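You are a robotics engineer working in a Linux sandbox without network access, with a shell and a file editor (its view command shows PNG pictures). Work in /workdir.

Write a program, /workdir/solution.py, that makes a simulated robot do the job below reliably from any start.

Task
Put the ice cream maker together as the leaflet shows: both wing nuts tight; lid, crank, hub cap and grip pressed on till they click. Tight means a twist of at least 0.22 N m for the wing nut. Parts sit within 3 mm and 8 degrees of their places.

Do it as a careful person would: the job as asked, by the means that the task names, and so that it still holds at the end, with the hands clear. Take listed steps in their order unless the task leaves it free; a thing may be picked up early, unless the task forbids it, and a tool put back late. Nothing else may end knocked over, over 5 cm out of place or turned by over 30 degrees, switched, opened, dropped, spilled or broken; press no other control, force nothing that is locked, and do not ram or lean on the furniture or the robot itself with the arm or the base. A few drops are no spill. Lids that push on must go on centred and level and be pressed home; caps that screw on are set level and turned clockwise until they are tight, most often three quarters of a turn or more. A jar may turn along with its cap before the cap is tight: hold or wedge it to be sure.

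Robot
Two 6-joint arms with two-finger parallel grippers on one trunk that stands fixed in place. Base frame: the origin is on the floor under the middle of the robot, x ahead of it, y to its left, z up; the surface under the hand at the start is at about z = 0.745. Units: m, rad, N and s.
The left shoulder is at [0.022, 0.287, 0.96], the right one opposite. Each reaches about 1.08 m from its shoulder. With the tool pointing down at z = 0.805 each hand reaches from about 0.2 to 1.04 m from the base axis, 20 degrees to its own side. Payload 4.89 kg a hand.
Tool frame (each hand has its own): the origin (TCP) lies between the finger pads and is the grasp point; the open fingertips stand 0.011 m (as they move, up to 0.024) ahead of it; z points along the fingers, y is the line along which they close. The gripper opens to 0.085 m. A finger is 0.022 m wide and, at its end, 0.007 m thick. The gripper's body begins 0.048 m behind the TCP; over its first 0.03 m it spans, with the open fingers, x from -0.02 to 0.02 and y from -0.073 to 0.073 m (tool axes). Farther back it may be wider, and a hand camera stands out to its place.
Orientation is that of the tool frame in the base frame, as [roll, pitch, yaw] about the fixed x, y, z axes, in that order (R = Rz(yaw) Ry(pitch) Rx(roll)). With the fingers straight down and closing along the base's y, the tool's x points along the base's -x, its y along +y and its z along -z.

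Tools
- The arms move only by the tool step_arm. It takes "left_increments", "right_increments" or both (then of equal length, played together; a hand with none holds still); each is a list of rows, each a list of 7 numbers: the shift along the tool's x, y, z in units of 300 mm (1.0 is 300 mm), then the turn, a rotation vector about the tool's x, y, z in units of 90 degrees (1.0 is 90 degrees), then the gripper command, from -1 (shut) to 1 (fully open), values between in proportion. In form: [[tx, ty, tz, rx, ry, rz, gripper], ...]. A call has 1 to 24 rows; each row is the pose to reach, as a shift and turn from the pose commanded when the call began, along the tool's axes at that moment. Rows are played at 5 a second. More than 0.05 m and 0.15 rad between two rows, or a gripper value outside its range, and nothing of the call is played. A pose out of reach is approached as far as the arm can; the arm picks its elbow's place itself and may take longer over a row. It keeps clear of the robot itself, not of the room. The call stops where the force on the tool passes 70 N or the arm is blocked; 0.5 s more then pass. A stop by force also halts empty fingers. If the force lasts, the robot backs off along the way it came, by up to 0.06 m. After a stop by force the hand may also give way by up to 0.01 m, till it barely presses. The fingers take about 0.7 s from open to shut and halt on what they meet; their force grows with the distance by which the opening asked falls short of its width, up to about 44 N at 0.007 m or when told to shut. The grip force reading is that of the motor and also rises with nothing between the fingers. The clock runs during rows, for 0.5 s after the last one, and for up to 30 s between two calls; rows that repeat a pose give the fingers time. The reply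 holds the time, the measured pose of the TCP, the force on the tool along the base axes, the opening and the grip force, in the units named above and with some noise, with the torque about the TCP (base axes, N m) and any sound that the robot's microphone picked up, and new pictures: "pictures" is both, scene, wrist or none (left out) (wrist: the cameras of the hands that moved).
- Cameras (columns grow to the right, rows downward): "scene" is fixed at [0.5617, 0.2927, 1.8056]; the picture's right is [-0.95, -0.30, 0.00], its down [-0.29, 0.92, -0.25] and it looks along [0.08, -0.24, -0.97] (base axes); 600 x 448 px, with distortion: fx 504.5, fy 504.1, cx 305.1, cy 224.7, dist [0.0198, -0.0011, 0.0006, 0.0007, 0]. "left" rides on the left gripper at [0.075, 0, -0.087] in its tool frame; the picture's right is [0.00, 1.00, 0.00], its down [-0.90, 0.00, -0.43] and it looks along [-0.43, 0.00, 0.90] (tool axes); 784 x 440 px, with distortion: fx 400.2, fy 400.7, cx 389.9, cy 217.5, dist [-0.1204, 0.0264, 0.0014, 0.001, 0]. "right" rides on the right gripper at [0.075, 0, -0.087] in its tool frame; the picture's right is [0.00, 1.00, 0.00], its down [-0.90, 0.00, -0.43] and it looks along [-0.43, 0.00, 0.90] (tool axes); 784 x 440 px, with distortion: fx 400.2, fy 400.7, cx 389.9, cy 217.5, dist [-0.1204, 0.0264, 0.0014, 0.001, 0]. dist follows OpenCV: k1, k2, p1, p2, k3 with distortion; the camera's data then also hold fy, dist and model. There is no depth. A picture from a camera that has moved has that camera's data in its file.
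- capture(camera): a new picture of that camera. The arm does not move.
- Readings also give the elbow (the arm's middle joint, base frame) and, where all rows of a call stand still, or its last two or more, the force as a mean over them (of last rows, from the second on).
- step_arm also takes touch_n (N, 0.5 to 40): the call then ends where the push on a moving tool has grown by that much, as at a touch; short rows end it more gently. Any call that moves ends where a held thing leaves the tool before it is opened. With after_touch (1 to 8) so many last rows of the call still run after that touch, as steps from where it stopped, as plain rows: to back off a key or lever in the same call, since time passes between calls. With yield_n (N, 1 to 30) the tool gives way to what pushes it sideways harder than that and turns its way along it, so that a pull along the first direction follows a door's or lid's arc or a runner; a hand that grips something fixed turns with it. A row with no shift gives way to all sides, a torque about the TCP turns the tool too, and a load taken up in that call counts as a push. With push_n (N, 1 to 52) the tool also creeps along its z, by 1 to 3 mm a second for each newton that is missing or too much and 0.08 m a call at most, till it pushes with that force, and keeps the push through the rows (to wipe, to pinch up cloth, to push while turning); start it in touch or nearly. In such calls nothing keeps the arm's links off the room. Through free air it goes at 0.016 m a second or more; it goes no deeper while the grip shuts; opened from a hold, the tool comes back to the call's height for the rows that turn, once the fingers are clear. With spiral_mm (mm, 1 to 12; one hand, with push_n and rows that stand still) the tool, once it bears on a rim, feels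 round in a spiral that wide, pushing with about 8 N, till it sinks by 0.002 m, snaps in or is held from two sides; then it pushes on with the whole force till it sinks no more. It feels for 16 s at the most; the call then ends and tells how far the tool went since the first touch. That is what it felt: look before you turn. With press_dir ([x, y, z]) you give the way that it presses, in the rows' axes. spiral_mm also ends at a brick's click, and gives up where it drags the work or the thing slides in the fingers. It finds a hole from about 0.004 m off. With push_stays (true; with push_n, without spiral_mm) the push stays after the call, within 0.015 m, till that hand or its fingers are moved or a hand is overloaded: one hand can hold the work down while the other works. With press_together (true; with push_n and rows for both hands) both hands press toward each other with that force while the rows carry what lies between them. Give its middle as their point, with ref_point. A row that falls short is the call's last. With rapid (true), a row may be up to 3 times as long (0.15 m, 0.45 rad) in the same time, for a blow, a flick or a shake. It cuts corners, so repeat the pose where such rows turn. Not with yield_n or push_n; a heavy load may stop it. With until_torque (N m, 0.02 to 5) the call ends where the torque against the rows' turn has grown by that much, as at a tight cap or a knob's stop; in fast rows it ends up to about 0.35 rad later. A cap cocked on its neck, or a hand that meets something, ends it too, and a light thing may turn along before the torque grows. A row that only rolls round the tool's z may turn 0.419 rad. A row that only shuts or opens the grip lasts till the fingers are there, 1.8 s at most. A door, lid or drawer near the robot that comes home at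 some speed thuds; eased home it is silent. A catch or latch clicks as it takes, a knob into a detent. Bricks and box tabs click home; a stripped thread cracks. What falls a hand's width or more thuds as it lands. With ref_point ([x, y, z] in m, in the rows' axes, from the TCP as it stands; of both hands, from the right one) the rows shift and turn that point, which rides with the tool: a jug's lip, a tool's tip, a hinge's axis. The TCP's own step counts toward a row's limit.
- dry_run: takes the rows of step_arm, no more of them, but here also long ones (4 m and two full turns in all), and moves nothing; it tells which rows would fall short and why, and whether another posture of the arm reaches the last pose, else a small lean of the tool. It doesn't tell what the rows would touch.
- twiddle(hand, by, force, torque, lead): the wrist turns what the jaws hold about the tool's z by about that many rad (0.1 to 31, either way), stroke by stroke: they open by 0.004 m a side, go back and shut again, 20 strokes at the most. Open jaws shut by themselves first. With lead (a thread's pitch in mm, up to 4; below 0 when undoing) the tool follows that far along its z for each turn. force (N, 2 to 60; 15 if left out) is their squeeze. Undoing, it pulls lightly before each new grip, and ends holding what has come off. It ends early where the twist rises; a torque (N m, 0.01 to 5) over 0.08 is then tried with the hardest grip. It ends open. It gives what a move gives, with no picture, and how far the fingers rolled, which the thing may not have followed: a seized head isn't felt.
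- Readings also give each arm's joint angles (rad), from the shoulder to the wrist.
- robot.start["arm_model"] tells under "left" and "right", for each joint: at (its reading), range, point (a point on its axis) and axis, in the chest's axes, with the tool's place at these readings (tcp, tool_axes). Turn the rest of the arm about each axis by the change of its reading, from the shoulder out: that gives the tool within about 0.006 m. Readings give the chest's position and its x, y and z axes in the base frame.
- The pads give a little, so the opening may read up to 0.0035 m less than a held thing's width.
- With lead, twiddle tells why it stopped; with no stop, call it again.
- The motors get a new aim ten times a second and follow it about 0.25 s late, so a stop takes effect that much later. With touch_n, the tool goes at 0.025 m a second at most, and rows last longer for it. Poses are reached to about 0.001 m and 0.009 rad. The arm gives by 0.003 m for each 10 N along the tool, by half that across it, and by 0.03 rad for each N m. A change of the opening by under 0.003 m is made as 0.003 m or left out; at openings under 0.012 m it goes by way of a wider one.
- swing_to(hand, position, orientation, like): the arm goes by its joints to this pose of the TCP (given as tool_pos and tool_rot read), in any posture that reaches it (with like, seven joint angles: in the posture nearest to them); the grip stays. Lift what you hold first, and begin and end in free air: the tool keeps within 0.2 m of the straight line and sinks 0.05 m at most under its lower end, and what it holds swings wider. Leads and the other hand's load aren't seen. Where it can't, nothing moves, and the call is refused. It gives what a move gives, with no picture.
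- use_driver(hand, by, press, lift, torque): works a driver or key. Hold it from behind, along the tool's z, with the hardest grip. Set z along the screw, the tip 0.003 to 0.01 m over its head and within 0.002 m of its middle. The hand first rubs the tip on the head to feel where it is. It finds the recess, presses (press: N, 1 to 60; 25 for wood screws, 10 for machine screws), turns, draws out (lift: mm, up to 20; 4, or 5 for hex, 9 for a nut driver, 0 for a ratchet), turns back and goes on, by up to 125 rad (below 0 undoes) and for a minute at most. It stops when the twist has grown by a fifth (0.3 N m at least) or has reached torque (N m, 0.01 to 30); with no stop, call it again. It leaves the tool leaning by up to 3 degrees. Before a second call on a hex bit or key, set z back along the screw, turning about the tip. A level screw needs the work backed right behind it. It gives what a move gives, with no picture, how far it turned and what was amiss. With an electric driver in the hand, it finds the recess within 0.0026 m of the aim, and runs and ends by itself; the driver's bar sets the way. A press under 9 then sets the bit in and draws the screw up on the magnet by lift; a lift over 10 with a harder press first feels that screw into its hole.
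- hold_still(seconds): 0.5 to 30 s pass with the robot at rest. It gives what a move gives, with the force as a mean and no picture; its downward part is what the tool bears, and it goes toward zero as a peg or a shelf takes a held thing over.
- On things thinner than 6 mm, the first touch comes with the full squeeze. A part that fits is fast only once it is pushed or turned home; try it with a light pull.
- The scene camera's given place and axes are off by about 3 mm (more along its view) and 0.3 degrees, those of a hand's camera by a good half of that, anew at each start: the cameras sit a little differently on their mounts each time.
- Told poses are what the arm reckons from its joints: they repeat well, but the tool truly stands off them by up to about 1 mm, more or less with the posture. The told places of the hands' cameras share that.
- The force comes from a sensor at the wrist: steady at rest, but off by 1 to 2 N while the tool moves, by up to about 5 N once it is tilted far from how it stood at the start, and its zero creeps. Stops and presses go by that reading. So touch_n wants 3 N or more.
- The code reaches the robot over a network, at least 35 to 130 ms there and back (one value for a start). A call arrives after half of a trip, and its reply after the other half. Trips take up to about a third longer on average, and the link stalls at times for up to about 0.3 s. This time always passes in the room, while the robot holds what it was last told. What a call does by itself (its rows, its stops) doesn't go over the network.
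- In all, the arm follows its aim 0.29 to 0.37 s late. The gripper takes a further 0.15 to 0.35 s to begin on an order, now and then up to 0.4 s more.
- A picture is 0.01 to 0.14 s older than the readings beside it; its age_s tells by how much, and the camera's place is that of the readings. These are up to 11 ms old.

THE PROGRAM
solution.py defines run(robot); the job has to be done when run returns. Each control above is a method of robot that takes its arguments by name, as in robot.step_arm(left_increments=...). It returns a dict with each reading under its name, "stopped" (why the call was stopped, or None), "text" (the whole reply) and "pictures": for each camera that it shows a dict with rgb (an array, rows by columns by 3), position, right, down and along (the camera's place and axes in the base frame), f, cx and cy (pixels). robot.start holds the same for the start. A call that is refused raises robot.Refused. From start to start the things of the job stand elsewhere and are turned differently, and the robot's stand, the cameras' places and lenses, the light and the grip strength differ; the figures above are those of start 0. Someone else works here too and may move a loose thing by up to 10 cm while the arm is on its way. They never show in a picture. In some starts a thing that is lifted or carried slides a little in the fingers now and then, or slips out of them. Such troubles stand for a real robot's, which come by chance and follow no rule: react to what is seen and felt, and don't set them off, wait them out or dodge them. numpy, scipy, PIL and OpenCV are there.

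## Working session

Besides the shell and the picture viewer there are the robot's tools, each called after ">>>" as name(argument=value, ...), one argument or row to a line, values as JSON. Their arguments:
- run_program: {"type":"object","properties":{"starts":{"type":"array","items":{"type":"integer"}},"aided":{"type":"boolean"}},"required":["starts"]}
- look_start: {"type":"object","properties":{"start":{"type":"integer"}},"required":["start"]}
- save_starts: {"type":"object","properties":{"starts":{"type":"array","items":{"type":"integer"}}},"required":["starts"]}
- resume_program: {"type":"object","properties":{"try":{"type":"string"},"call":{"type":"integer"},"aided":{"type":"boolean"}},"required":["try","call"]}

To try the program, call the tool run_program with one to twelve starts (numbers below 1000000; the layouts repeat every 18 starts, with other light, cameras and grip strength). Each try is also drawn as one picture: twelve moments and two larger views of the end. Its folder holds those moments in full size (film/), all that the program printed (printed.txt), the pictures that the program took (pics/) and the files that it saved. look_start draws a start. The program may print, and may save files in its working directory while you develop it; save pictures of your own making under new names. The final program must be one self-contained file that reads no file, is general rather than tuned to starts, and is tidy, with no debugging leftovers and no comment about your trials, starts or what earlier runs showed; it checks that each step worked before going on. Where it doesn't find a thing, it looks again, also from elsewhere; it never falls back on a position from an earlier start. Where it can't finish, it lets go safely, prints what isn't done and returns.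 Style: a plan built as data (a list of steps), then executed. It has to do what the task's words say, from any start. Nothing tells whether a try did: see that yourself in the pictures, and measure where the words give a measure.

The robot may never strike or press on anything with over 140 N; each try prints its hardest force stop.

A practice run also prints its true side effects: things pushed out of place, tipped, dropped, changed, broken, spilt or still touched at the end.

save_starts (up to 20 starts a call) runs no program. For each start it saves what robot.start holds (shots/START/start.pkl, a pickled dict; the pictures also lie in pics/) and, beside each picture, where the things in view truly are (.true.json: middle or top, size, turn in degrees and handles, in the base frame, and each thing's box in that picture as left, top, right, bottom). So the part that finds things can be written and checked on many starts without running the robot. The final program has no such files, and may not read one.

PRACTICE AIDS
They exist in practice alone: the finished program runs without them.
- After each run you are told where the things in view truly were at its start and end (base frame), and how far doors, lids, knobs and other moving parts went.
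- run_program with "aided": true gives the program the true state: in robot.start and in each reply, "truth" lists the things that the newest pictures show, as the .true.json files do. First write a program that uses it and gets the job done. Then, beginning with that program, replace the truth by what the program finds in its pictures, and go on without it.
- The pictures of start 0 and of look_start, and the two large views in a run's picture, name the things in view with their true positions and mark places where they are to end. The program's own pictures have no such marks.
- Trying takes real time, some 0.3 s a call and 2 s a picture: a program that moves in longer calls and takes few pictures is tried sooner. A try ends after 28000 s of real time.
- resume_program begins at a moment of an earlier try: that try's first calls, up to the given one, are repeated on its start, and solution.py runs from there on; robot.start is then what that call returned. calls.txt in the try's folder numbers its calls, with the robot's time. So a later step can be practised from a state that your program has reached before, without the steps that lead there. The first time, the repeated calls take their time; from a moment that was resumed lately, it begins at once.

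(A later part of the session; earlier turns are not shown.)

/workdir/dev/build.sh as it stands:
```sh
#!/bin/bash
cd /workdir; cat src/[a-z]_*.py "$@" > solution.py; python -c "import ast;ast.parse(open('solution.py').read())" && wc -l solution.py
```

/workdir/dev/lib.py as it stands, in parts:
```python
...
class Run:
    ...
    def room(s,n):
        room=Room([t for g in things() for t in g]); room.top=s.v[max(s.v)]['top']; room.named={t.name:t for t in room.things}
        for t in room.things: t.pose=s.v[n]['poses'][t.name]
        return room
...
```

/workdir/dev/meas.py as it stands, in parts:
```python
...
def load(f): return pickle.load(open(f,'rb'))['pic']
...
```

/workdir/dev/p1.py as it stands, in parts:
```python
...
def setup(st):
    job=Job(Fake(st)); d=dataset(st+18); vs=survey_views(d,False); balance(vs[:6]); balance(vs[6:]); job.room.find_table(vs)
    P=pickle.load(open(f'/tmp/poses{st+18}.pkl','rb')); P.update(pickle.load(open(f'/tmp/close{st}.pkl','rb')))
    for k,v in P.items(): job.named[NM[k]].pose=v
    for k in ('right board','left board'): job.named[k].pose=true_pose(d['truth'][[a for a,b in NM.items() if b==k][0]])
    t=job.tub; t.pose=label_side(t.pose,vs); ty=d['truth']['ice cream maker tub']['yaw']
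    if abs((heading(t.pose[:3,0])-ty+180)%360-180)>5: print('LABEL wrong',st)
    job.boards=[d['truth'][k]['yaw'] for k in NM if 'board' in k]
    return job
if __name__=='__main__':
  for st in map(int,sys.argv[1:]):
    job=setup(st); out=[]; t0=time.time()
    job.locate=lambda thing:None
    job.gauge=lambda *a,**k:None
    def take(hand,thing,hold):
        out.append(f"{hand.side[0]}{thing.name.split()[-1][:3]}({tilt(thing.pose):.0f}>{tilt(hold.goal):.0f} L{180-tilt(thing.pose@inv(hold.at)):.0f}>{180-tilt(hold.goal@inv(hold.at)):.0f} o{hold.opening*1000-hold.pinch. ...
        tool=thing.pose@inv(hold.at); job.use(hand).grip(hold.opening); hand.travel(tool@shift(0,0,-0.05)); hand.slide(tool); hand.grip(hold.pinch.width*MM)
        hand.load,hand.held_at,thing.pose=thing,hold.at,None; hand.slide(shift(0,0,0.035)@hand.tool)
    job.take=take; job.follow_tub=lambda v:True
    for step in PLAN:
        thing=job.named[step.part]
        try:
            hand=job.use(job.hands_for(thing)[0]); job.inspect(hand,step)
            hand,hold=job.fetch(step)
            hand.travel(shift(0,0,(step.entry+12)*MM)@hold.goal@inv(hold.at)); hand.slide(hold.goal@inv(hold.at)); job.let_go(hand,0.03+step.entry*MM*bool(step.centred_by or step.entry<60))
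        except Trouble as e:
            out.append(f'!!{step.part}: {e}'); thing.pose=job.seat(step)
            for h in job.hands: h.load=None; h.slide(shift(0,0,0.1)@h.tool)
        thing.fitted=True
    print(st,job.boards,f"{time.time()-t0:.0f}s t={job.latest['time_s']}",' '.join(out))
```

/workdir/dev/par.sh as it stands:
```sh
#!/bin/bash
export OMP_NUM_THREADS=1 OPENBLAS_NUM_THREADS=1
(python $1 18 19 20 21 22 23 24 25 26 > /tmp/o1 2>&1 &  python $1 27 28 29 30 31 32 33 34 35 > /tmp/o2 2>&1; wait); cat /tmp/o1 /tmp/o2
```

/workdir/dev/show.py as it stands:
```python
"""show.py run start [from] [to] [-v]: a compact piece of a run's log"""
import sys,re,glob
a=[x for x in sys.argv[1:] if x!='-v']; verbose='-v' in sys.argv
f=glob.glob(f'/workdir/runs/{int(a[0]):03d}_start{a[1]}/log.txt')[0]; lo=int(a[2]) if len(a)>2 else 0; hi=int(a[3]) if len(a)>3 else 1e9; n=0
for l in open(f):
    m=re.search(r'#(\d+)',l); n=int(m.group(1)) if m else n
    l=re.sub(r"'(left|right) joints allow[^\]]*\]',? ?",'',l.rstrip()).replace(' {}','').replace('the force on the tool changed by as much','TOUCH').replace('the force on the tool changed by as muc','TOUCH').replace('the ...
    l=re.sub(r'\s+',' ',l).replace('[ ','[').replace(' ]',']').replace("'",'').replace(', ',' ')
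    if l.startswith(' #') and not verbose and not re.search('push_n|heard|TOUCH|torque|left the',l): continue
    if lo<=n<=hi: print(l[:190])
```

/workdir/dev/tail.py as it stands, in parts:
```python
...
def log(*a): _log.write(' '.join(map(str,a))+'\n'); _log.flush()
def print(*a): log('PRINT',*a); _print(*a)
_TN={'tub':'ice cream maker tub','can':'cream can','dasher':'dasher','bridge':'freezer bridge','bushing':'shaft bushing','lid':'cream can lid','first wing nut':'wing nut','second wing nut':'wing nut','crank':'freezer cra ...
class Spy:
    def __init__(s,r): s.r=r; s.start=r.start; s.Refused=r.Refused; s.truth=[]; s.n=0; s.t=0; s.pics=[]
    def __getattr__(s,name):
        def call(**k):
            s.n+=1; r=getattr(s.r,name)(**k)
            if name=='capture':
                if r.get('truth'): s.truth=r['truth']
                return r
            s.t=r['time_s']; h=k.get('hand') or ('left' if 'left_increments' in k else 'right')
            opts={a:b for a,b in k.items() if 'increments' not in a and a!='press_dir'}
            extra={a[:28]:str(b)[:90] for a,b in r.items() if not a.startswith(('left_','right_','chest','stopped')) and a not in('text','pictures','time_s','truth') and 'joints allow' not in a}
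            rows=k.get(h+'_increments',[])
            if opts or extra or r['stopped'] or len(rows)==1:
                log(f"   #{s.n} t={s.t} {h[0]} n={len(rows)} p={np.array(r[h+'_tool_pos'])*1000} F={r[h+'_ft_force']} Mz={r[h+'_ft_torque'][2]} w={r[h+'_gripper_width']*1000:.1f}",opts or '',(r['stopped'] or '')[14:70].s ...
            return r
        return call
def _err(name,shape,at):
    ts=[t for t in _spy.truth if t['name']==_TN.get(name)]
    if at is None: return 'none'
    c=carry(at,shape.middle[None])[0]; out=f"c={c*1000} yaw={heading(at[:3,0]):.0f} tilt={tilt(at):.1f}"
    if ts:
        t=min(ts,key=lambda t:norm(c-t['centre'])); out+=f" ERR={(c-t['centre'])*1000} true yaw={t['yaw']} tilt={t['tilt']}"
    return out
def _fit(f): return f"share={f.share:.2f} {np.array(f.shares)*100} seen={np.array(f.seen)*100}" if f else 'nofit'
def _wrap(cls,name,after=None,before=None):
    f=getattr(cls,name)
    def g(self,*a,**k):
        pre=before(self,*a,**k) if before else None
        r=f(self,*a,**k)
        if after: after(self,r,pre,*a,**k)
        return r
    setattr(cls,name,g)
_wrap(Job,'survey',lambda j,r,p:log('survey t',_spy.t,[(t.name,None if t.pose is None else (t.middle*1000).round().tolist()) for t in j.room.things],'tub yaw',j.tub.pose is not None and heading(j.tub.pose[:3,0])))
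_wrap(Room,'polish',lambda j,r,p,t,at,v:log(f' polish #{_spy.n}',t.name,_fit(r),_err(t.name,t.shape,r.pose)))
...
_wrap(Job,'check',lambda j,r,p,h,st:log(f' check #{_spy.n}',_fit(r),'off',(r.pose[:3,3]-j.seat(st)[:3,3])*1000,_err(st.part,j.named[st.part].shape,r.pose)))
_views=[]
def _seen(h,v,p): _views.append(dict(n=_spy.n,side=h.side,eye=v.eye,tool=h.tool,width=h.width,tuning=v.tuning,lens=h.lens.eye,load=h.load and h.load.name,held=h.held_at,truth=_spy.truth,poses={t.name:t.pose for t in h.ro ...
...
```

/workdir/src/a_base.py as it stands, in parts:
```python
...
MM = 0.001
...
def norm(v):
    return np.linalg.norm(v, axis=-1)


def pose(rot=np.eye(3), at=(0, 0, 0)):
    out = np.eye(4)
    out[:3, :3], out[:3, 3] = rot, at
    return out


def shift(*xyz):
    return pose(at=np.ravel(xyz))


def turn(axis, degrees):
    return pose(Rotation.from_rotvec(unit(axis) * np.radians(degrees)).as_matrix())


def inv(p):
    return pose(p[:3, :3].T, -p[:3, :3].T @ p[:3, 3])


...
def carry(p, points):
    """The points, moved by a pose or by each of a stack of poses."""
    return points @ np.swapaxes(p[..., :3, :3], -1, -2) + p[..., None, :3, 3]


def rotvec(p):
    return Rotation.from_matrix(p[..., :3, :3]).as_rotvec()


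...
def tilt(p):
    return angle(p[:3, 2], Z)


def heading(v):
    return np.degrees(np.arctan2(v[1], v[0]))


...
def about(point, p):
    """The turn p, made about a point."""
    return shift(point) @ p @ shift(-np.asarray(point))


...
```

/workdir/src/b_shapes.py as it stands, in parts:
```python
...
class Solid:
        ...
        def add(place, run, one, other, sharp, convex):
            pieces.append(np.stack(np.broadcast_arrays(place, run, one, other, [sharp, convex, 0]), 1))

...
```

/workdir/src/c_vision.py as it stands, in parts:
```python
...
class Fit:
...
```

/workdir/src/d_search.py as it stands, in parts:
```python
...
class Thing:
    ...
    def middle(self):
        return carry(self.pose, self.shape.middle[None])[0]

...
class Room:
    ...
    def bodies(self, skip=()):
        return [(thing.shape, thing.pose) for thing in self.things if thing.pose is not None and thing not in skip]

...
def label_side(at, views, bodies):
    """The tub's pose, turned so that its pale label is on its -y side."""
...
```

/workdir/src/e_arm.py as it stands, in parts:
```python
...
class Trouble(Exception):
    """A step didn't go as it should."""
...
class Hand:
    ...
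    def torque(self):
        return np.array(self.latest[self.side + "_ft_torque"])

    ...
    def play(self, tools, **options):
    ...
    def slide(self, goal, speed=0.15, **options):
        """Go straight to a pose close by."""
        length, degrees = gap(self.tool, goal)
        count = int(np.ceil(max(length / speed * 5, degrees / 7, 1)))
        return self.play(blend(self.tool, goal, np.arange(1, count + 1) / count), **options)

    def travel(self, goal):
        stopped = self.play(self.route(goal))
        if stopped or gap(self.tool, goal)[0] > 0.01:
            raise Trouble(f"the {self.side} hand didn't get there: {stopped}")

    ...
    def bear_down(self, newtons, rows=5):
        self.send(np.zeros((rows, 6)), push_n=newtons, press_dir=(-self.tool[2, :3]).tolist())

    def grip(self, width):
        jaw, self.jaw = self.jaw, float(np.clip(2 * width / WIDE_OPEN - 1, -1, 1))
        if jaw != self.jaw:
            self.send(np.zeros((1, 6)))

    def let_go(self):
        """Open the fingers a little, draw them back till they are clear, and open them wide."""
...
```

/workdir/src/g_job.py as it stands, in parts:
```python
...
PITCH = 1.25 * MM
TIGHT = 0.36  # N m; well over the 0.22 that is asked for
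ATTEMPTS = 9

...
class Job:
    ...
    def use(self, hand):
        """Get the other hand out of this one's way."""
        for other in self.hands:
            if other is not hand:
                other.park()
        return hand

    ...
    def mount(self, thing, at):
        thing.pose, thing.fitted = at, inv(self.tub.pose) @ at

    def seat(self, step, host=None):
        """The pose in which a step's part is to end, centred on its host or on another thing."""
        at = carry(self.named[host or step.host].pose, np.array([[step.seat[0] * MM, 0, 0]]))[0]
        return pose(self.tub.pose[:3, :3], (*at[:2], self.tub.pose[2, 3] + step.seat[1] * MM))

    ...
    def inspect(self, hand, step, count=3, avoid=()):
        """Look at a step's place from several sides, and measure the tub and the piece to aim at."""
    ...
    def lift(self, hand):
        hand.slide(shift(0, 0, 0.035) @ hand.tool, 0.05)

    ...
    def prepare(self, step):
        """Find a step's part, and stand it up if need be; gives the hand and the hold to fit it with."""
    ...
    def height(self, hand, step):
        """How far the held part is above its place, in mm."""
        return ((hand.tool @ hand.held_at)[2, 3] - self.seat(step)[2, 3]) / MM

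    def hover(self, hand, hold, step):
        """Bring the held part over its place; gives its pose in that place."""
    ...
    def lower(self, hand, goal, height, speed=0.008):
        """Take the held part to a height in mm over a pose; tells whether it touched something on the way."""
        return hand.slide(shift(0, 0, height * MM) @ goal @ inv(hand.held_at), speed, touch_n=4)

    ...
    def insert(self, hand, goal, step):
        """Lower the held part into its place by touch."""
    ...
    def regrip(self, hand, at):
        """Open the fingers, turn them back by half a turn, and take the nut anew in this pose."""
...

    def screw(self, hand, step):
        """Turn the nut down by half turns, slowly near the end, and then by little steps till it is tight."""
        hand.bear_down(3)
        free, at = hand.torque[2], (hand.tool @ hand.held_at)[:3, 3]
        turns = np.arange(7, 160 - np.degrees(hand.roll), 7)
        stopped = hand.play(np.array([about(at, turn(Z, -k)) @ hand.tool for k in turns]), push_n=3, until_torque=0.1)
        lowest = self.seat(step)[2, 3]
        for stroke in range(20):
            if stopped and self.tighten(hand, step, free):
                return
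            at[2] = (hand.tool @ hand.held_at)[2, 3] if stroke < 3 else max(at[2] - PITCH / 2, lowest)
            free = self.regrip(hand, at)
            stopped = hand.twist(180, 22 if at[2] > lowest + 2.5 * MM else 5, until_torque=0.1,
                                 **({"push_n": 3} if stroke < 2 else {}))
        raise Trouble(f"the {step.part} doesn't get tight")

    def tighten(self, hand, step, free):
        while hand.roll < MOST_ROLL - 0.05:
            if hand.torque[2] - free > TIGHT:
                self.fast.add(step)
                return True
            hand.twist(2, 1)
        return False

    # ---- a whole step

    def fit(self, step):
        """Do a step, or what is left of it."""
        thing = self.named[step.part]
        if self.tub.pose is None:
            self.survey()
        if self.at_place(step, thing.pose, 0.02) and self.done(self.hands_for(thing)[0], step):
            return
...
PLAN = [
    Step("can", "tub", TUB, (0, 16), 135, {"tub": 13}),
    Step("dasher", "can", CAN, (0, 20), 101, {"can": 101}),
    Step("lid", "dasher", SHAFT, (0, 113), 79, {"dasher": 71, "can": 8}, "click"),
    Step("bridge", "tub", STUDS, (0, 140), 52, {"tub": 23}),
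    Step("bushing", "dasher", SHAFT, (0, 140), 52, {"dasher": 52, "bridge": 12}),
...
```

```bash
cd /workdir && python - <<'EOF'
p='src/g_job.py'; s=open(p).read()
a=s.index('    def screw(self'); b=s.index('    # ---- a whole step')
s=s[:a]+'''    def stroke(self, hand, free, pace, **options):
        """Turn the nut till the wrist is at its end, by little steps once it resists; tells whether it is tight."""
        for _ in range(60):
            twist, left = hand.torque[2] - free, LAST_ROLL - np.degrees(hand.roll)
            if twist > TIGHT or left < 3:
                break
            if twist > 0.07:
                hand.twist(2, 1)
            else:
                hand.twist(left, pace, until_torque=0.1, **options)
        return twist > TIGHT

    def screw(self, hand, step):
        """Start the nut under a light push, then turn it down by half turns, slowly near the end."""
        hand.bear_down(3)
        at, lowest = (hand.tool @ hand.held_at)[:3, 3], self.seat(step)[2, 3]
        turns = np.arange(0, LAST_ROLL - np.degrees(hand.roll), 7)
        free = hand.torque[2]
        stopped = hand.play(np.array([about(at, turn(Z, -k)) @ hand.tool for k in turns]), push_n=3, until_torque=0.1)
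        tight = stopped and self.stroke(hand, free, 4)
        for count in range(20):
            if tight:
                self.fast.add(step)
                return
            at[2] = (hand.tool @ hand.held_at)[2, 3] if count < 3 else max(at[2] - PITCH / 2, lowest)
            free, pace = self.regrip(hand, at), 22 if at[2] > lowest + 2.5 * MM else 4
            tight = self.stroke(hand, free, min(pace, 8), push_n=3) if count < 2 else self.stroke(hand, free, pace)
        raise Trouble(f"the {step.part} doesn't get tight")

'''+s[b:]
s=s.replace("ATTEMPTS = 9","LAST_ROLL = 150  # degrees of the wrist at which a stroke on a nut ends\nATTEMPTS = 9")
open(p,'w').write(s)

p='dev/tail.py'; s=open(p).read()
a=s.index("_wrap(Job,'survey'"); b=s.index("_views=[]")
s=s[:a]+'''def _sv(j):
    out=[]
    for t in j.room.things:
        ts=[q for q in _all.values() if q['name']==_TN.get(t.name)]
        if t.fitted is None and t.name in _TN: out.append(t.name.split()[-1]+':'+('NONE' if t.pose is None else '?' if not ts else f"{min(norm(t.middle-q['centre']) for q in ts)*1000:.0f}"))
    return ' '.join(out)+f" tub={j.tub.middle*1000} yaw={heading(j.tub.pose[:3,0]):.0f} true={[q['yaw'] for q in _all.values() if 'tub' in q['name']]} boards={[(j.named[k].middle[:2]*100).round().tolist() for k in ('right board','left board') if j.named[k].pose is not None]}"
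_wrap(Job,'survey',lambda j,r,p:log(f'survey #{_spy.n} t={_spy.t}',_sv(j)))
_wrap(Room,'polish',lambda j,r,p,t,at,v:log(f' polish #{_spy.n}',t.name,_fit(r),_err(t.name,t.shape,r.pose)))
_wrap(Job,'sight',lambda j,r,p,st,v:log(f' sight #{_spy.n}',st.host,_fit(r),'moved',(j.seat(st)[:3,3]-p[:3,3])*1000,_err(st.host,j.named[st.host].shape,j.named[st.host].pose)),lambda j,st,v:j.seat(st))
_wrap(Job,'fit_tub',lambda j,r,p,v,*a:a or log(f' tub #{_spy.n}',_fit(r),'moved',(r.pose-j.tub.pose)[:3,3]*1000,f"{heading(r.pose[:3,0])-heading(j.tub.pose[:3,0]):.2f}"))
def _g(j,r,p,h,hold,v):
    got=inv(v.eye@inv(h.lens.eye))@r.pose; pin=np.array([hold.pinch.at])*MM
    log(f' gauge #{_spy.n}',_fit(r),'shift',(carry(got,pin)-carry(p,pin))[0]*1000,'turn',np.degrees(rotvec(got@inv(p))),'SLID' if h.held_at is not p else '',_err(h.load.name,h.load.shape,h.tool@h.held_at))
_wrap(Job,'gauge',_g,lambda j,h,*a,**k:h.held_at)
_wrap(Job,'take',lambda j,r,p,h,t,hold:log(f' took #{_spy.n}',_fit(r),f'w={h.width*1000:.1f}'),lambda j,h,t,hold:log(f' take #{_spy.n}',h.side,t.name,hold.pinch.at,f'open={hold.opening*1000:.0f} cost={hold.cost:.1f} lean {180-tilt(t.pose@inv(hold.at)):.0f}->{180-tilt(hold.goal@inv(hold.at)):.0f} tilt {tilt(t.pose):.0f}->{tilt(hold.goal):.0f}',hold.goal[:3,3]*1000))
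_wrap(Job,'fit',None,lambda j,st:log(f'STEP {st.part} t={_spy.t} #{_spy.n}'))
_wrap(Job,'pass_ledge',lambda j,r,p,h,g,st,l:log(f' ledge #{_spy.n} {l} calls={_spy.n-p} off={(r-g)[:2,3]*1000} h={j.height(h,st):.1f}'),lambda *a:_spy.n)
_wrap(Job,'feel_top',lambda j,r,p,h,*a:log(f' felt #{_spy.n}',(h.held_at-p)[:3,3]*1000),lambda j,h,*a:h.held_at)
_wrap(Job,'insert',lambda j,r,p,h,g,st:log(f' inserted #{_spy.n} h={j.height(h,st):.1f}'))
for _n in ('lay','click','screw'): _wrap(Job,_n,lambda j,r,p,h,st:log(f' finished #{_spy.n} h={j.height(h,st):.1f} sounds={h.sounds}'))
_wrap(Job,'stroke',lambda j,r,p,h,free,pace,**k:log(f' stroke #{_spy.n} pace={pace} z={(h.tool@h.held_at)[2,3]*1000:.1f} M={h.torque[2]-free:.2f} F={h.force} {r}'))
_wrap(Job,'examine',lambda j,r,p,st,v:log(f' examine #{_spy.n}',_fit(r),'off',(r.pose[:3,3]-j.seat(st)[:3,3])*1000,_err(st.part,j.named[st.part].shape,r.pose)))
'''+s[b:]
s=s.replace("                if r.get('truth'): s.truth=r['truth']","                if r.get('truth'):\n                    s.truth=r['truth']\n                    for q in s.truth: _all[q['name'],tuple(np.round(q['centre'][:2],2)) if q['name']=='wing nut' else 0]=q")
s=s.replace("class Spy:","_all={}\nclass Spy:")
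s=s.replace("def print(*a): log('PRINT',*a); _print(*a)","def print(*a): log(f'PRINT #{_spy.n}',*a)")
open(p,'w').write(s)

open('dev/x_strip.py','w').write('''
_screw0=Job.screw
def _screw(self,hand,step):
    _screw0(self,hand,step)
    if step.part.startswith('second') and _spy.start['left_tool_pos'][1]*1e4%3<1:
        for k in range(25):
            if hand.roll>2.9 or 'crack' in hand.sounds: break
            hand.twist(2,1); log(f' strip {k} roll={np.degrees(hand.roll):.1f} M={hand.torque[2]:.2f} w={hand.width*1000:.1f} F={hand.force} {hand.sounds}')
Job.screw=_screw
''')

p='dev/p1.py'; s=open(p).read()
s=s.replace("label_side(t.pose,vs)","label_side(t.pose,vs,job.room.bodies())")
a=s.index("    job.locate=")
s=s[:a]+'''    job.locate=lambda thing:None
    job.gauge=lambda *a,**k:None
    job.fit_tub=lambda v,*a:Fit(job.tub.pose,[1],[1],1); job.sight=lambda *a:None; job.feel_top=lambda *a:None
    def take(hand,thing,hold):
        out.append(f"{hand.side[0]}{thing.name.split()[-1][:3]}({tilt(thing.pose):.0f}>{tilt(hold.goal):.0f} L{180-tilt(thing.pose@inv(hold.at)):.0f}>{180-tilt(hold.goal@inv(hold.at)):.0f} o{hold.opening*1000-hold.pinch.width:.0f} c{hold.cost:.0f})" if hold.cost>4.5 or tilt(thing.pose)>25 else '.')
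        tool=thing.pose@inv(hold.at); job.use(hand).grip(hold.opening); hand.travel(tool@shift(0,0,-0.05)); hand.slide(tool); hand.grip(hold.pinch.width*MM)
        hand.load,hand.held_at,thing.pose=thing,hold.at,None
    job.take=take
    def set_down(hand,goal,hold=None):
        hand.travel(shift(0,0,0.025)@goal@inv(hand.held_at)); hand.slide(goal@inv(hand.held_at)); hand.let_go()
    job.set_down=set_down
    for step in PLAN:
        thing=job.named[step.part]
        try:
            hand,hold=job.prepare(step); job.inspect(hand,step); job.take(hand,thing,hold); job.lift(hand)
            goal=job.hover(hand,hold,step); job.insert(hand,goal,step); job.lower(hand,goal,0); hand.let_go()
            v=job.inspect(hand,step,2)
        except Trouble as e:
            out.append(f'!!{step.part}: {e}'); thing.pose=job.seat(step)
            for h in job.hands: h.load=None; h.slide(shift(0,0,0.1)@h.tool)
        job.mount(thing,thing.pose)
    print(st,f"{time.time()-t0:.0f}s t={job.latest['time_s']}",' '.join(out))
'''
s=s.replace("for st in map(int,sys.argv[1:]):","for st in [int(a)%18 for a in sys.argv[1:]]:")
open(p,'w').write(s)
EOF
ls /tmp/poses18.pkl /tmp/close0.pkl; time dev/par.sh dev/p1.py 2>&1 | cut -c1-330
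```

```text
Traceback (most recent call last):
  File "/workdir/dev/p1.py", line 15, in <module>
    job=setup(st); out=[]; t0=time.time()
  File "/workdir/dev/p1.py", line 5, in setup
    job=Job(Fake(st)); d=dataset(st+18); vs=survey_views(d,False); balance(vs[:6]); balance(vs[6:]); job.room.find_table(vs)
                                                                                    ~~~~~~~^^^^^^^^
  File "/workdir/src/c_vision.py", line 111, in balance
    red, green, blue = np.log(np.vstack([view.rgb[::4, ::4].reshape(-1, 3) for view in views]) + 8).T
                              ~~~~~~~~~^^^^^^^^^^^^^^^^^^^^^^^^^^^^^^^^^^^^^^^^^^^^^^^^^^^^^^^
ValueError: need at least one array to concatenate
Traceback (most recent call last):
  File "/workdir/dev/p1.py", line 15, in <module>
    job=setup(st); out=[]; t0=time.time()
  File "/workdir/dev/p1.py", line 5, in setup
    job=Job(Fake(st)); d=dataset(st+18); vs=survey_views(d,False); balance(vs[:6]); balance(vs[6:]); job.room.find_table(vs)
                                                                                    ~~~~~~~^^^^^^^^
  File "/workdir/src/c_vision.py", line 111, in balance
    red, green, blue = np.log(np.vstack([view.rgb[::4, ::4].reshape(-1, 3) for view in views]) + 8).T
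                              ~~~~~~~~~^^^^^^^^^^^^^^^^^^^^^^^^^^^^^^^^^^^^^^^^^^^^^^^^^^^^^^^
ValueError: need at least one array to concatenatels: cannot access '/tmp/poses18.pkl': No such file or directory
ls: cannot access '/tmp/close0.pkl': No such file or directory

real	0m1.073s
user	0m1.219s
sys	0m0.547s
```

```bash
cd /workdir && ls data | tr '\n' ' '; sed -i 's#/tmp/poses#/workdir/data/poses#; s#/tmp/close#/workdir/data/close#' dev/p1.py; python - <<'EOF'
import pickle
d=pickle.load(open('/workdir/data/18.pkl','rb')); print(d.keys(), {k:len(v) for k,v in d['survey'].items()})
EOF
sed -n 1,12p dev/p1.py | cut -c1-200
```

```text
18.pkl 19.pkl 20.pkl 21.pkl 22.pkl 23.pkl 24.pkl 25.pkl 26.pkl 27.pkl 28.pkl 29.pkl 30.pkl 31.pkl 32.pkl 33.pkl 34.pkl 35.pkl 36.pkl 37.pkl 38.pkl 39.pkl 40.pkl 41.pkl 42.pkl 43.pkl 44.pkl 45.pkl 46.pkl 47.pkl 48.pkl 49.pkl 50.pkl 51.pkl 52.pkl 53.pkl close18.pkl close19.pkl close20.pkl close21.pkl close22.pkl close23.pkl close24.pkl close25.pkl close26.pkl close27.pkl close28.pkl close29.pkl close30.pkl close31.pkl close32.pkl close33.pkl close34.pkl close35.pkl poses36.pkl poses37.pkl poses38.pkl poses39.pkl poses40.pkl poses41.pkl poses42.pkl poses43.pkl poses44.pkl poses45.pkl poses46.pkl poses47.pkl poses48.pkl poses49.pkl poses50.pkl poses51.pkl poses52.pkl poses53.pkl dict_keys(['survey', 'close', 'scene', 'truth']) {'left': 3, 'right': 3}
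"""plan every step offline from the poses seen earlier"""
from fake import *
NM={'ice cream maker leaflet':'leaflet','ice cream maker tub':'tub','second ice cream maker parts board':'right board','first ice cream maker parts board':'left board','freezer bridge':'bridge','dashe
def setup(st):
    job=Job(Fake(st)); d=dataset(st+18); vs=survey_views(d,False); balance(vs[:6]); balance(vs[6:]); job.room.find_table(vs)
    P=pickle.load(open(f'/workdir/data/poses{st+18}.pkl','rb')); P.update(pickle.load(open(f'/workdir/data/close{st}.pkl','rb')))
    for k,v in P.items(): job.named[NM[k]].pose=v
    for k in ('right board','left board'): job.named[k].pose=true_pose(d['truth'][[a for a,b in NM.items() if b==k][0]])
    t=job.tub; t.pose=label_side(t.pose,vs,job.room.bodies()); ty=d['truth']['ice cream maker tub']['yaw']
    if abs((heading(t.pose[:3,0])-ty+180)%360-180)>5: print('LABEL wrong',st)
    job.boards=[d['truth'][k]['yaw'] for k in NM if 'board' in k]
    return job
```

```bash
cd /workdir && sed -i 's/\[int(a)%18 for a in sys.argv\[1:\]\]/map(int,sys.argv[1:])/; s/print(st,f/print(st%18,f/' dev/p1.py && time dev/par.sh dev/p1.py 2>&1 | cut -c1-330
```

```text
0 9s t=380.0 . . . !!bridge: the fingers can't get at the bridge . . . rcra(92>12 L33>61 o24 c11) . . . . !!crank: the crank won't stand . rgri(85>0 L45>40 o24 c7) .
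1 7s t=381.8 . . . . . . . . . rgri(86>0 L16>70 o24 c8) .
2 10s t=463.6 . . . . . . . . rcra(90>12 L50>41 o24 c14) . rcap(89>0 L59>30 o16 c10) . rgri(86>0 L26>60 o24 c6) .
3 8s t=400.6 . . . . . . . rcra(90>12 L31>61 o24 c10) . . rgri(87>0 L39>50 o24 c8) .
4 7s t=378.4 . . . . . . !!second wing nut: the fingers can't get at the second wing nut . . rgri(87>0 L17>70 o24 c9) .
5 7s t=395.6 . . . . . . . . . rgri(86>0 L16>70 o24 c7) .
6 9s t=428.8 . . . . . rnut(129>90 L9>30 o24 c36) rnut(90>90 L20>20 o24 c63) rnut(90>90 L20>20 o24 c63) rnut(90>90 L20>20 o24 c63) rnut(90>90 L20>20 o24 c63) !!first wing nut: the first wing nut won't stand . . . rgri(112>0 L52>60 o24 c11) .
7 15s t=464.4 . . . . rbus(179>179 L1>1 o24 c62) lbus(179>90 L49>40 o24 c35) lbus(90>0 L40>50 o24 c5) . . rnut(37>0 L18>20 o24 c2) . rcra(90>12 L40>51 o24 c7) . . rgri(87>0 L37>50 o24 c6) .
8 9s t=445.4 . . . . . . . rcra(95>12 L26>70 o24 c8) . rcap(179>90 L29>60 o24 c36) rcap(90>0 L50>40 o24 c6) . rgri(86>0 L26>60 o24 c6) .
9 14s t=483.4 . ldas(99>99 L31>31 o24 c69) ldas(99>0 L43>70 o16 c13) . . !!bridge: the fingers can't get at the bridge . rnut(0>0 L20>20 o24 c6) . . . . !!first wing nut: the first wing nut won't stand . lcra(93>12 L23>70 o24 c16) . . . . !!crank: the crank won't stand . . . . . !!hub cap: the hub cap won't stand rgri(86>0 L47>4
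10 7s t=383.2 . . . . . . . . . rgri(88>0 L18>70 o24 c8) .
11 9s t=410.0 . . . !!bridge: the fingers can't get at the bridge . . . . . . . !!second wing nut: the second wing nut won't stand lcra(90>12 L50>41 o24 c13) . . rgri(86>0 L16>70 o24 c7) .
12 8s t=388.2 . . . . . . . . . rgri(87>0 L27>60 o24 c6) .
13 7s t=326.6 . . . !!bridge: the fingers can't get at the bridge . rnut(43>0 L12>40 o24 c3) . !!second wing nut: the fingers can't get at the second wing nut . . rgri(87>0 L27>60 o24 c6) .
14 9s t=429.6 . . . . . . rnut(128>90 L18>20 o24 c35) rnut(90>0 L40>50 o24 c5) . rcra(90>12 L40>51 o24 c11) . . rgri(85>0 L25>60 o24 c6) .
15 8s t=426.2 . . . . . . . . rcra(91>12 L32>61 o24 c8) . . rgri(84>0 L46>40 o24 c8) .
16 10s t=482.4 . . . . lbus(61>0 L13>60 o24 c8) . . . rnut(39>0 L19>20 o24 c3) . rcra(92>12 L32>61 o24 c14) . . rgri(85>0 L35>50 o24 c5) .
17 8s t=407.0 . . . . . . . . . . rgri(86>0 L16>70 o24 c7) .
real	1m25.892s
user	2m45.929s
sys	0m3.050s
```

```bash
cd /workdir && dev/build.sh dev/tail.py dev/x_strip.py
```

```text
1935 solution.py
```

>>> run_program(
  starts=[59,64,66,55,71,57],
  aided=true,
)

```text
start 59: the program ran to its end; ended at 1012 s after 589 calls; force stops 0; side effects: none; picture: runs/018_start59/film.png
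truly, at the start (base frame, m): ice cream maker tub middle [0.697, 0.095, 0.826], turned 170.0 degrees; cream can middle [0.784, 0.5, 0.807], turned -4.0 degrees; dasher middle [0.789, 0.321, 0.841], turned 44.0 degrees; freezer bridge middle [0.82, -0.19, 0.769], turned -90.0 degrees; shaft bushing middle [0.664, 0.354, 0.765], turned -113.0 degrees; cream can lid middle [0.628, 0.529, 0.767], turned 21.0 degrees; wing nut middle [0.701, -0.138, 0.765], turned 170.0 degrees; wing nut middle [0.776, -0.061, 0.765], turned -85.0 degrees; freezer crank middle [0.64, -0.138, 0.777], turned -90.0 degrees; hub cap middle [0.59, -0.284, 0.764], turned -2.0 degrees; crank grip middle [0.77, -0.383, 0.758], turned 136.0 degrees; second ice cream maker parts board middle [0.72, -0.19, 0.759], turned -90.0 degrees; first ice cream maker parts board middle [0.696, 0.411, 0.756], turned -90.0 degrees
truly, at the end (base frame, m): ice cream maker tub middle [0.695, 0.062, 0.826], turned 148.0 degrees; cream can middle [0.695, 0.062, 0.813], turned -47.0 degrees; dasher middle [0.694, 0.062, 0.851], turned -27.0 degrees; freezer bridge middle [0.694, 0.063, 0.891], turned 148.0 degrees; shaft bushing middle [0.694, 0.063, 0.895], turned -145.0 degrees; cream can lid middle [0.695, 0.062, 0.87], turned -57.0 degrees; wing nut middle [0.701, -0.138, 0.765], turned 170.0 degrees; wing nut middle [0.615, 0.112, 0.907], turned 172.0 degrees; freezer crank middle [0.64, -0.138, 0.777], turned -90.0 degrees; hub cap middle [0.59, -0.284, 0.764], turned -2.0 degrees; crank grip middle [0.77, -0.383, 0.758], turned 136.0 degrees; first ice cream maker parts board middle [0.696, 0.411, 0.756], turned -90.0 degrees

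start 64: the program ran to its end; ended at 1150 s after 665 calls; force stops 1, the hardest at 182 N; side effects: none; picture: runs/018_start64/film.png
truly, at the start (base frame, m): ice cream maker tub middle [0.611, -0.081, 0.826], turned 5.0 degrees; cream can middle [0.746, 0.296, 0.807], turned 89.0 degrees; dasher middle [0.679, 0.093, 0.841], turned 62.0 degrees; freezer bridge middle [0.72, -0.34, 0.769], turned -90.0 degrees; shaft bushing middle [0.584, 0.119, 0.765], turned 147.0 degrees; cream can lid middle [0.638, 0.229, 0.767], turned -152.0 degrees; wing nut middle [0.608, -0.282, 0.765], turned -159.0 degrees; wing nut middle [0.488, -0.359, 0.765], turned 49.0 degrees; freezer crank middle [0.54, -0.288, 0.777], turned -90.0 degrees; hub cap middle [0.635, -0.471, 0.764], turned -111.0 degrees; crank grip middle [0.851, -0.423, 0.758], turned -16.0 degrees; first ice cream maker parts board middle [0.615, 0.206, 0.756], turned -88.0 degrees; second ice cream maker parts board middle [0.62, -0.34, 0.759], turned -90.0 degrees
truly, at the end (base frame, m): ice cream maker tub middle [0.652, 0.011, 0.826], turned -66.0 degrees; cream can middle [0.652, 0.011, 0.813], turned -11.0 degrees; dasher middle [0.651, 0.01, 0.851], turned -70.0 degrees; freezer bridge middle [0.651, 0.01, 0.891], turned -66.0 degrees; shaft bushing middle [0.651, 0.01, 0.895], turned 68.0 degrees; cream can lid middle [0.652, 0.011, 0.87], turned 106.0 degrees; wing nut middle [0.572, -0.114, 0.754], turned 29.0 degrees; wing nut middle [0.69, -0.075, 0.907], turned -82.0 degrees; freezer crank middle [0.54, -0.288, 0.776], turned -90.0 degrees; hub cap middle [0.635, -0.471, 0.764], turned -111.0 degrees; crank grip middle [0.851, -0.423, 0.758], turned -16.0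 degrees; second ice cream maker parts board middle [0.62, -0.34, 0.759], turned -90.0 degrees; first ice cream maker parts board middle [0.625, 0.245, 0.756], turned -83.0 degrees

start 66: the program ran to its end; ended at 2641 s after 1487 calls; force stops 0; side effects: none; picture: runs/018_start66/film.png
truly, at the start (base frame, m): ice cream maker tub middle [0.663, 0.098, 0.826], turned 113.0 degrees; cream can middle [0.74, 0.46, 0.807], turned -90.0 degrees; dasher middle [0.764, 0.298, 0.841], turned -139.0 degrees; freezer bridge middle [0.77, -0.19, 0.769], turned -90.0 degrees; shaft bushing middle [0.819, 0.46, 0.755], turned -69.0 degrees; cream can lid middle [0.623, 0.418, 0.767], turned 83.0 degrees; wing nut middle [0.662, -0.075, 0.765], turned -158.0 degrees; wing nut middle [0.645, -0.145, 0.765], turned 154.0 degrees; freezer crank middle [0.59, -0.138, 0.777], turned -90.0 degrees; hub cap middle [0.825, -0.234, 0.754], turned -64.0 degrees; crank grip middle [0.559, -0.253, 0.768], turned 37.0 degrees; second ice cream maker parts board middle [0.67, -0.19, 0.759], turned -90.0 degrees; first ice cream maker parts board middle [0.67, 0.39, 0.756], turned -90.0 degrees
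truly, at the end (base frame, m): ice cream maker tub middle [0.618, 0.067, 0.826], turned 79.0 degrees; cream can middle [0.617, 0.068, 0.813], turned -160.0 degrees; dasher middle [0.617, 0.069, 0.851], turned -105.0 degrees; freezer bridge middle [0.617, 0.068, 0.891], turned -101.0 degrees; shaft bushing middle [0.617, 0.068, 0.896], turned -172.0 degrees; cream can lid middle [0.617, 0.068, 0.87], turned 14.0 degrees; wing nut middle [0.635, 0.16, 0.907], turned 158.0 degrees; wing nut middle [0.601, -0.025, 0.907], turned -173.0 degrees; freezer crank middle [0.59, -0.138, 0.777], turned -90.0 degrees; hub cap middle [0.825, -0.234, 0.754], turned -64.0 degrees; crank grip middle [0.555, -0.249, 0.768], turned 118.0 degrees; first ice cream maker parts board middle [0.67, 0.39, 0.756], turned -90.0 degrees

start 55: the program ran to its end; ended at 1403 s after 882 calls; force stops 0; side effects: none; picture: runs/018_start55/film.png
truly, at the start (base frame, m): ice cream maker tub middle [0.72, 0.147, 0.826], turned -30.0 degrees; cream can middle [0.817, 0.509, 0.807], turned 69.0 degrees; dasher middle [0.886, 0.375, 0.841], turned -152.0 degrees; freezer bridge middle [0.87, -0.14, 0.769], turned -90.0 degrees; shaft bushing middle [0.711, 0.371, 0.765], turned -30.0 degrees; cream can lid middle [0.629, 0.569, 0.765], turned 26.0 degrees; wing nut middle [0.751, -0.019, 0.765], turned 168.0 degrees; wing nut middle [0.748, -0.112, 0.765], turned -177.0 degrees; freezer crank middle [0.69, -0.088, 0.777], turned -90.0 degrees; hub cap middle [0.726, -0.166, 0.764], turned 85.0 degrees; crank grip middle [0.736, -0.325, 0.758], turned -133.0 degrees; second ice cream maker parts board middle [0.77, -0.14, 0.759], turned -90.0 degrees; first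 ice cream maker parts board middle [0.767, 0.459, 0.756], turned -95.0 degrees
truly, at the end (base frame, m): ice cream maker tub middle [0.719, 0.169, 0.826], turned -39.0 degrees; cream can middle [0.719, 0.168, 0.813], turned 18.0 degrees; dasher middle [0.719, 0.168, 0.851], turned 144.0 degrees; freezer bridge middle [0.719, 0.168, 0.891], turned 141.0 degrees; shaft bushing middle [0.719, 0.168, 0.895], turned -69.0 degrees; cream can lid middle [0.719, 0.168, 0.87], turned -36.0 degrees; wing nut middle [0.751, -0.019, 0.765], turned 168.0 degrees; wing nut middle [0.792, 0.11, 0.907], turned 131.0 degrees; freezer crank middle [0.69, -0.088, 0.777], turned -90.0 degrees; hub cap middle [0.726, -0.166, 0.764], turned 85.0 degrees; crank grip middle [0.736, -0.325, 0.758], turned -133.0 degrees; first ice cream maker parts board middle [0.767, 0.459, 0.756], turned -95.0 degrees

start 71: the program ran to its end; ended at 2343 s after 1351 calls; force stops 0; side effects: none; picture: runs/018_start71/film.png
truly, at the start (base frame, m): ice cream maker tub middle [0.767, 0.015, 0.826], turned -88.0 degrees; cream can middle [0.907, 0.334, 0.807], turned 98.0 degrees; dasher middle [0.778, 0.196, 0.841], turned -30.0 degrees; freezer bridge middle [0.851, -0.291, 0.769], turned -90.0 degrees; shaft bushing middle [0.67, 0.204, 0.765], turned 176.0 degrees; cream can lid middle [0.669, 0.359, 0.767], turned 50.0 degrees; wing nut middle [0.784, -0.143, 0.757], turned 121.0 degrees; wing nut middle [0.62, -0.216, 0.765], turned 53.0 degrees; freezer crank middle [0.671, -0.239, 0.777], turned -90.0 degrees; hub cap middle [0.934, -0.34, 0.754], turned 129.0 degrees; crank grip middle [0.755, -0.376, 0.768], turned 93.0 degrees; first ice cream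 maker parts board middle [0.778, 0.298, 0.756], turned -95.0 degrees; second ice cream maker parts board middle [0.751, -0.291, 0.759], turned -90.0 degrees
truly, at the end (base frame, m): ice cream maker tub middle [0.772, -0.003, 0.826], turned -93.0 degrees; cream can middle [0.772, -0.003, 0.813], turned 55.0 degrees; dasher middle [0.772, -0.003, 0.851], turned -109.0 degrees; freezer bridge middle [0.772, -0.004, 0.891], turned 87.0 degrees; shaft bushing middle [0.772, -0.004, 0.895], turned 135.0 degrees; cream can lid middle [0.772, -0.003, 0.87], turned 22.0 degrees; wing nut middle [0.674, 0.1, 0.755], turned 59.0 degrees; wing nut middle [0.767, -0.097, 0.907], turned 2.0 degrees; freezer crank middle [0.671, -0.239, 0.776], turned -90.0 degrees; hub cap middle [0.934, -0.34, 0.754], turned 129.0 degrees; crank grip middle [0.755, -0.376, 0.768], turned 93.0 degrees

start 57: the program ran to its end; ended at 1220 s after 703 calls; force stops 0; side effects: none; picture: runs/018_start57/film.png
truly, at the start (base frame, m): ice cream maker tub middle [0.69, -0.05, 0.826], turned -90.0 degrees; cream can middle [0.687, 0.374, 0.805], turned -8.0 degrees; dasher middle [0.803, 0.122, 0.841], turned -126.0 degrees; freezer bridge middle [0.776, -0.331, 0.767], turned -107.0 degrees; shaft bushing middle [0.555, 0.104, 0.765], turned -29.0 degrees; cream can lid middle [0.578, 0.317, 0.767], turned 97.0 degrees; wing nut middle [0.557, -0.323, 0.765], turned -175.0 degrees; wing nut middle [0.603, -0.353, 0.765], turned -84.0 degrees; freezer crank middle [0.555, -0.211, 0.764], turned -96.0 degrees; hub cap middle [0.653, -0.47, 0.764], turned -77.0 degrees; crank grip middle [0.555, -0.382, 0.768], turned 169.0 degrees; second ice cream maker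 parts board middle [0.644, -0.338, 0.759], turned -92.0 degrees; first ice cream maker parts board middle [0.665, 0.22, 0.756], turned -89.0 degrees
truly, at the end (base frame, m): ice cream maker tub middle [0.665, -0.019, 0.826], turned -178.0 degrees; cream can middle [0.664, -0.019, 0.813], turned -142.0 degrees; dasher middle [0.664, -0.019, 0.851], turned -175.0 degrees; freezer bridge middle [0.664, -0.02, 0.891], turned -179.0 degrees; shaft bushing middle [0.665, -0.02, 0.897], turned -90.0 degrees; cream can lid middle [0.664, -0.019, 0.87], turned -23.0 degrees; wing nut middle [0.759, -0.016, 0.907], turned 108.0 degrees; wing nut middle [0.571, -0.023, 0.907], turned -100.0 degrees; freezer crank middle [0.555, -0.211, 0.764], turned -96.0 degrees; hub cap middle [0.653, -0.47, 0.764], turned -77.0 degrees; crank grip middle [0.554, -0.386, 0.768], turned -115.0 degrees; second ice cream maker parts board middle [0.644, -0.338, 0.759], turned -92.0 degrees; ice cream maker leaflet middle [1.041, -0.098, 0.878], turned -109.0 degrees; first ice cream maker parts board middle [0.665, 0.22, 0.756], turned -89.0 degrees
ution.py", line 1544, in check
    fit, seat = self.examine(step, views), self.seat(step)
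                ~~~~~~~~~~~~^^^^^^^^^^^^^
  File "solution.py", line 1891, in g
    r=f(self,*a,**k)
  File "solution.py", line 1534, in examine
    spin = turn(Z, heading(thing.pose[:3, 0]) - heading(seat[:3, 0]))
                           ~~~~~~~~~~^^^^^^^
TypeError: 'NoneType' object is not subscriptable
```

```bash
cd /workdir; python dev/show.py 18 59 | grep -E "STEP|PRINT|ledge|felt|stroke|finished|inserted|SLID|survey" | cut -c1-150 | head -70
```

```text
STEP can t=0 #0
survey #26 t=30.7 tub:0 bridge:1 crank:1 dasher:1 lid:2 can:1 bushing:1 cap:2 grip:2 nut:1 nut:1 tub=[696.7 95.3 826.1] yaw=170 true=[170.0] boards=[[
 ledge #52 13 calls=3 off=[0. 0.] h=7.8
 inserted #54 h=0.8
 finished #54 h=0.8 sounds=
STEP dasher t=119.5 #60
PRINT #80 dasher: the dasher slipped out of the fingers
STEP dasher t=158.3 #83
survey #108 t=187.3 tub:0 bridge:2 crank:1 dasher:1 lid:1 bushing:1 cap:1 grip:2 nut:1 nut:1 tub=[697.1 95.2 826.1] yaw=170 true=[170.0] boards=[[72.0
 ledge #133 101 calls=2 off=[0. 0.] h=95.1
 inserted #135 h=1.0
 finished #135 h=1.0 sounds=
STEP lid t=277.3 #142
 ledge #167 71 calls=2 off=[0. 0.] h=65.7
 ledge #169 8 calls=2 off=[0. 0.] h=2.0
 inserted #170 h=0.9
 finished #172 h=-2.0 sounds=snap
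STEP bridge t=340.3 #179
 ledge #206 23 calls=3 off=[0. 0.] h=18.2
 inserted #208 h=-1.0
 finished #208 h=-1.0 sounds=
STEP bushing t=399.3 #215
 ledge #241 52 calls=2 off=[0. 0.] h=46.4
PRINT #337 bushing: the bushing wont go into its place
STEP bushing t=593.7 #346
 ledge #373 52 calls=4 off=[0. 0.] h=46.6
 ledge #375 12 calls=2 off=[0. 0.] h=6.2
 inserted #376 h=-0.5
 finished #376 h=-0.5 sounds=
STEP first wing nut t=647.6 #383
 felt #410 [-0. 0. -0.2]
 ledge #412 11 calls=2 off=[0. 0.] h=7.5
 inserted #412 h=7.5
 stroke #421 pace=8 z=902.4 M=0.05 F=[-0.9 4.1 2.2] False
 stroke #427 pace=8 z=901.7 M=0.02 F=[-0.7 4. 2.8] False
 stroke #432 pace=22 z=900.6 M=0.03 F=[0.9 1.5 -1.9] False
 stroke #438 pace=22 z=900.7 M=0.04 F=[-3.1 2.1 0.1] False
 stroke #443 pace=22 z=900.0 M=0.05 F=[-1.8 3.5 0.1] False
 stroke #448 pace=22 z=899.6 M=0.03 F=[-3.2 1.6 0.4] False
 stroke #453 pace=22 z=898.6 M=0.05 F=[-2.5 3.9 0.4] False
 stroke #460 pace=4 z=897.9 M=0.04 F=[-3. 2.1 -0.1] False
 stroke #466 pace=4 z=897.9 M=-0.02 F=[-2.6 3.9 0.] False
 stroke #474 pace=4 z=897.6 M=0.04 F=[-3.8 2.4 -0.9] False
 stroke #482 pace=4 z=896.2 M=-0.01 F=[-2. 1.8 0.] False
 stroke #546 pace=4 z=895.1 M=-0.29 F=[2.8 1.5 0.] False
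 stroke #551 pace=4 z=896.7 M=0.39 F=[-1.3 4.9 0.1] True
 finished #551 h=0.5 sounds=
survey #584 t=987.4 tub:1 crank:1 cap:2 grip:2 nut:1 nut:156 tub=[694.6 62.5 826.] yaw=148 true=[148.0] boards=[[72.0 -19.0] [69.0 41.0]]
STEP second wing nut t=1007.2 #588
PRINT #589 second wing nut: the left camera cant get a view of it
STEP second wing nut t=1011.9 #589
PRINT #589 second wing nut: the left camera cant get a view of it
STEP second wing nut t=1011.9 #589
PRINT #589 second wing nut: the left camera cant get a view of it
STEP second wing nut t=1011.9 #589
PRINT #589 second wing nut: the left camera cant get a view of it
STEP second wing nut t=1011.9 #589
PRINT #589 second wing nut: the left camera cant get a view of it
STEP second wing nut t=1011.9 #589
PRINT #589 second wing nut: the left camera cant get a view of it
STEP second wing nut t=1011.9 #589
PRINT #589 second wing nut: the left camera cant get a view of it
STEP second wing nut t=1011.9 #589
PRINT #589 second wing nut: the left camera cant get a view of it
STEP second wing nut t=1011.9 #589
PRINT #589 second wing nut: the left camera cant get a view of it
PRINT #589 Not done: second wing nut crank hub cap grip
```

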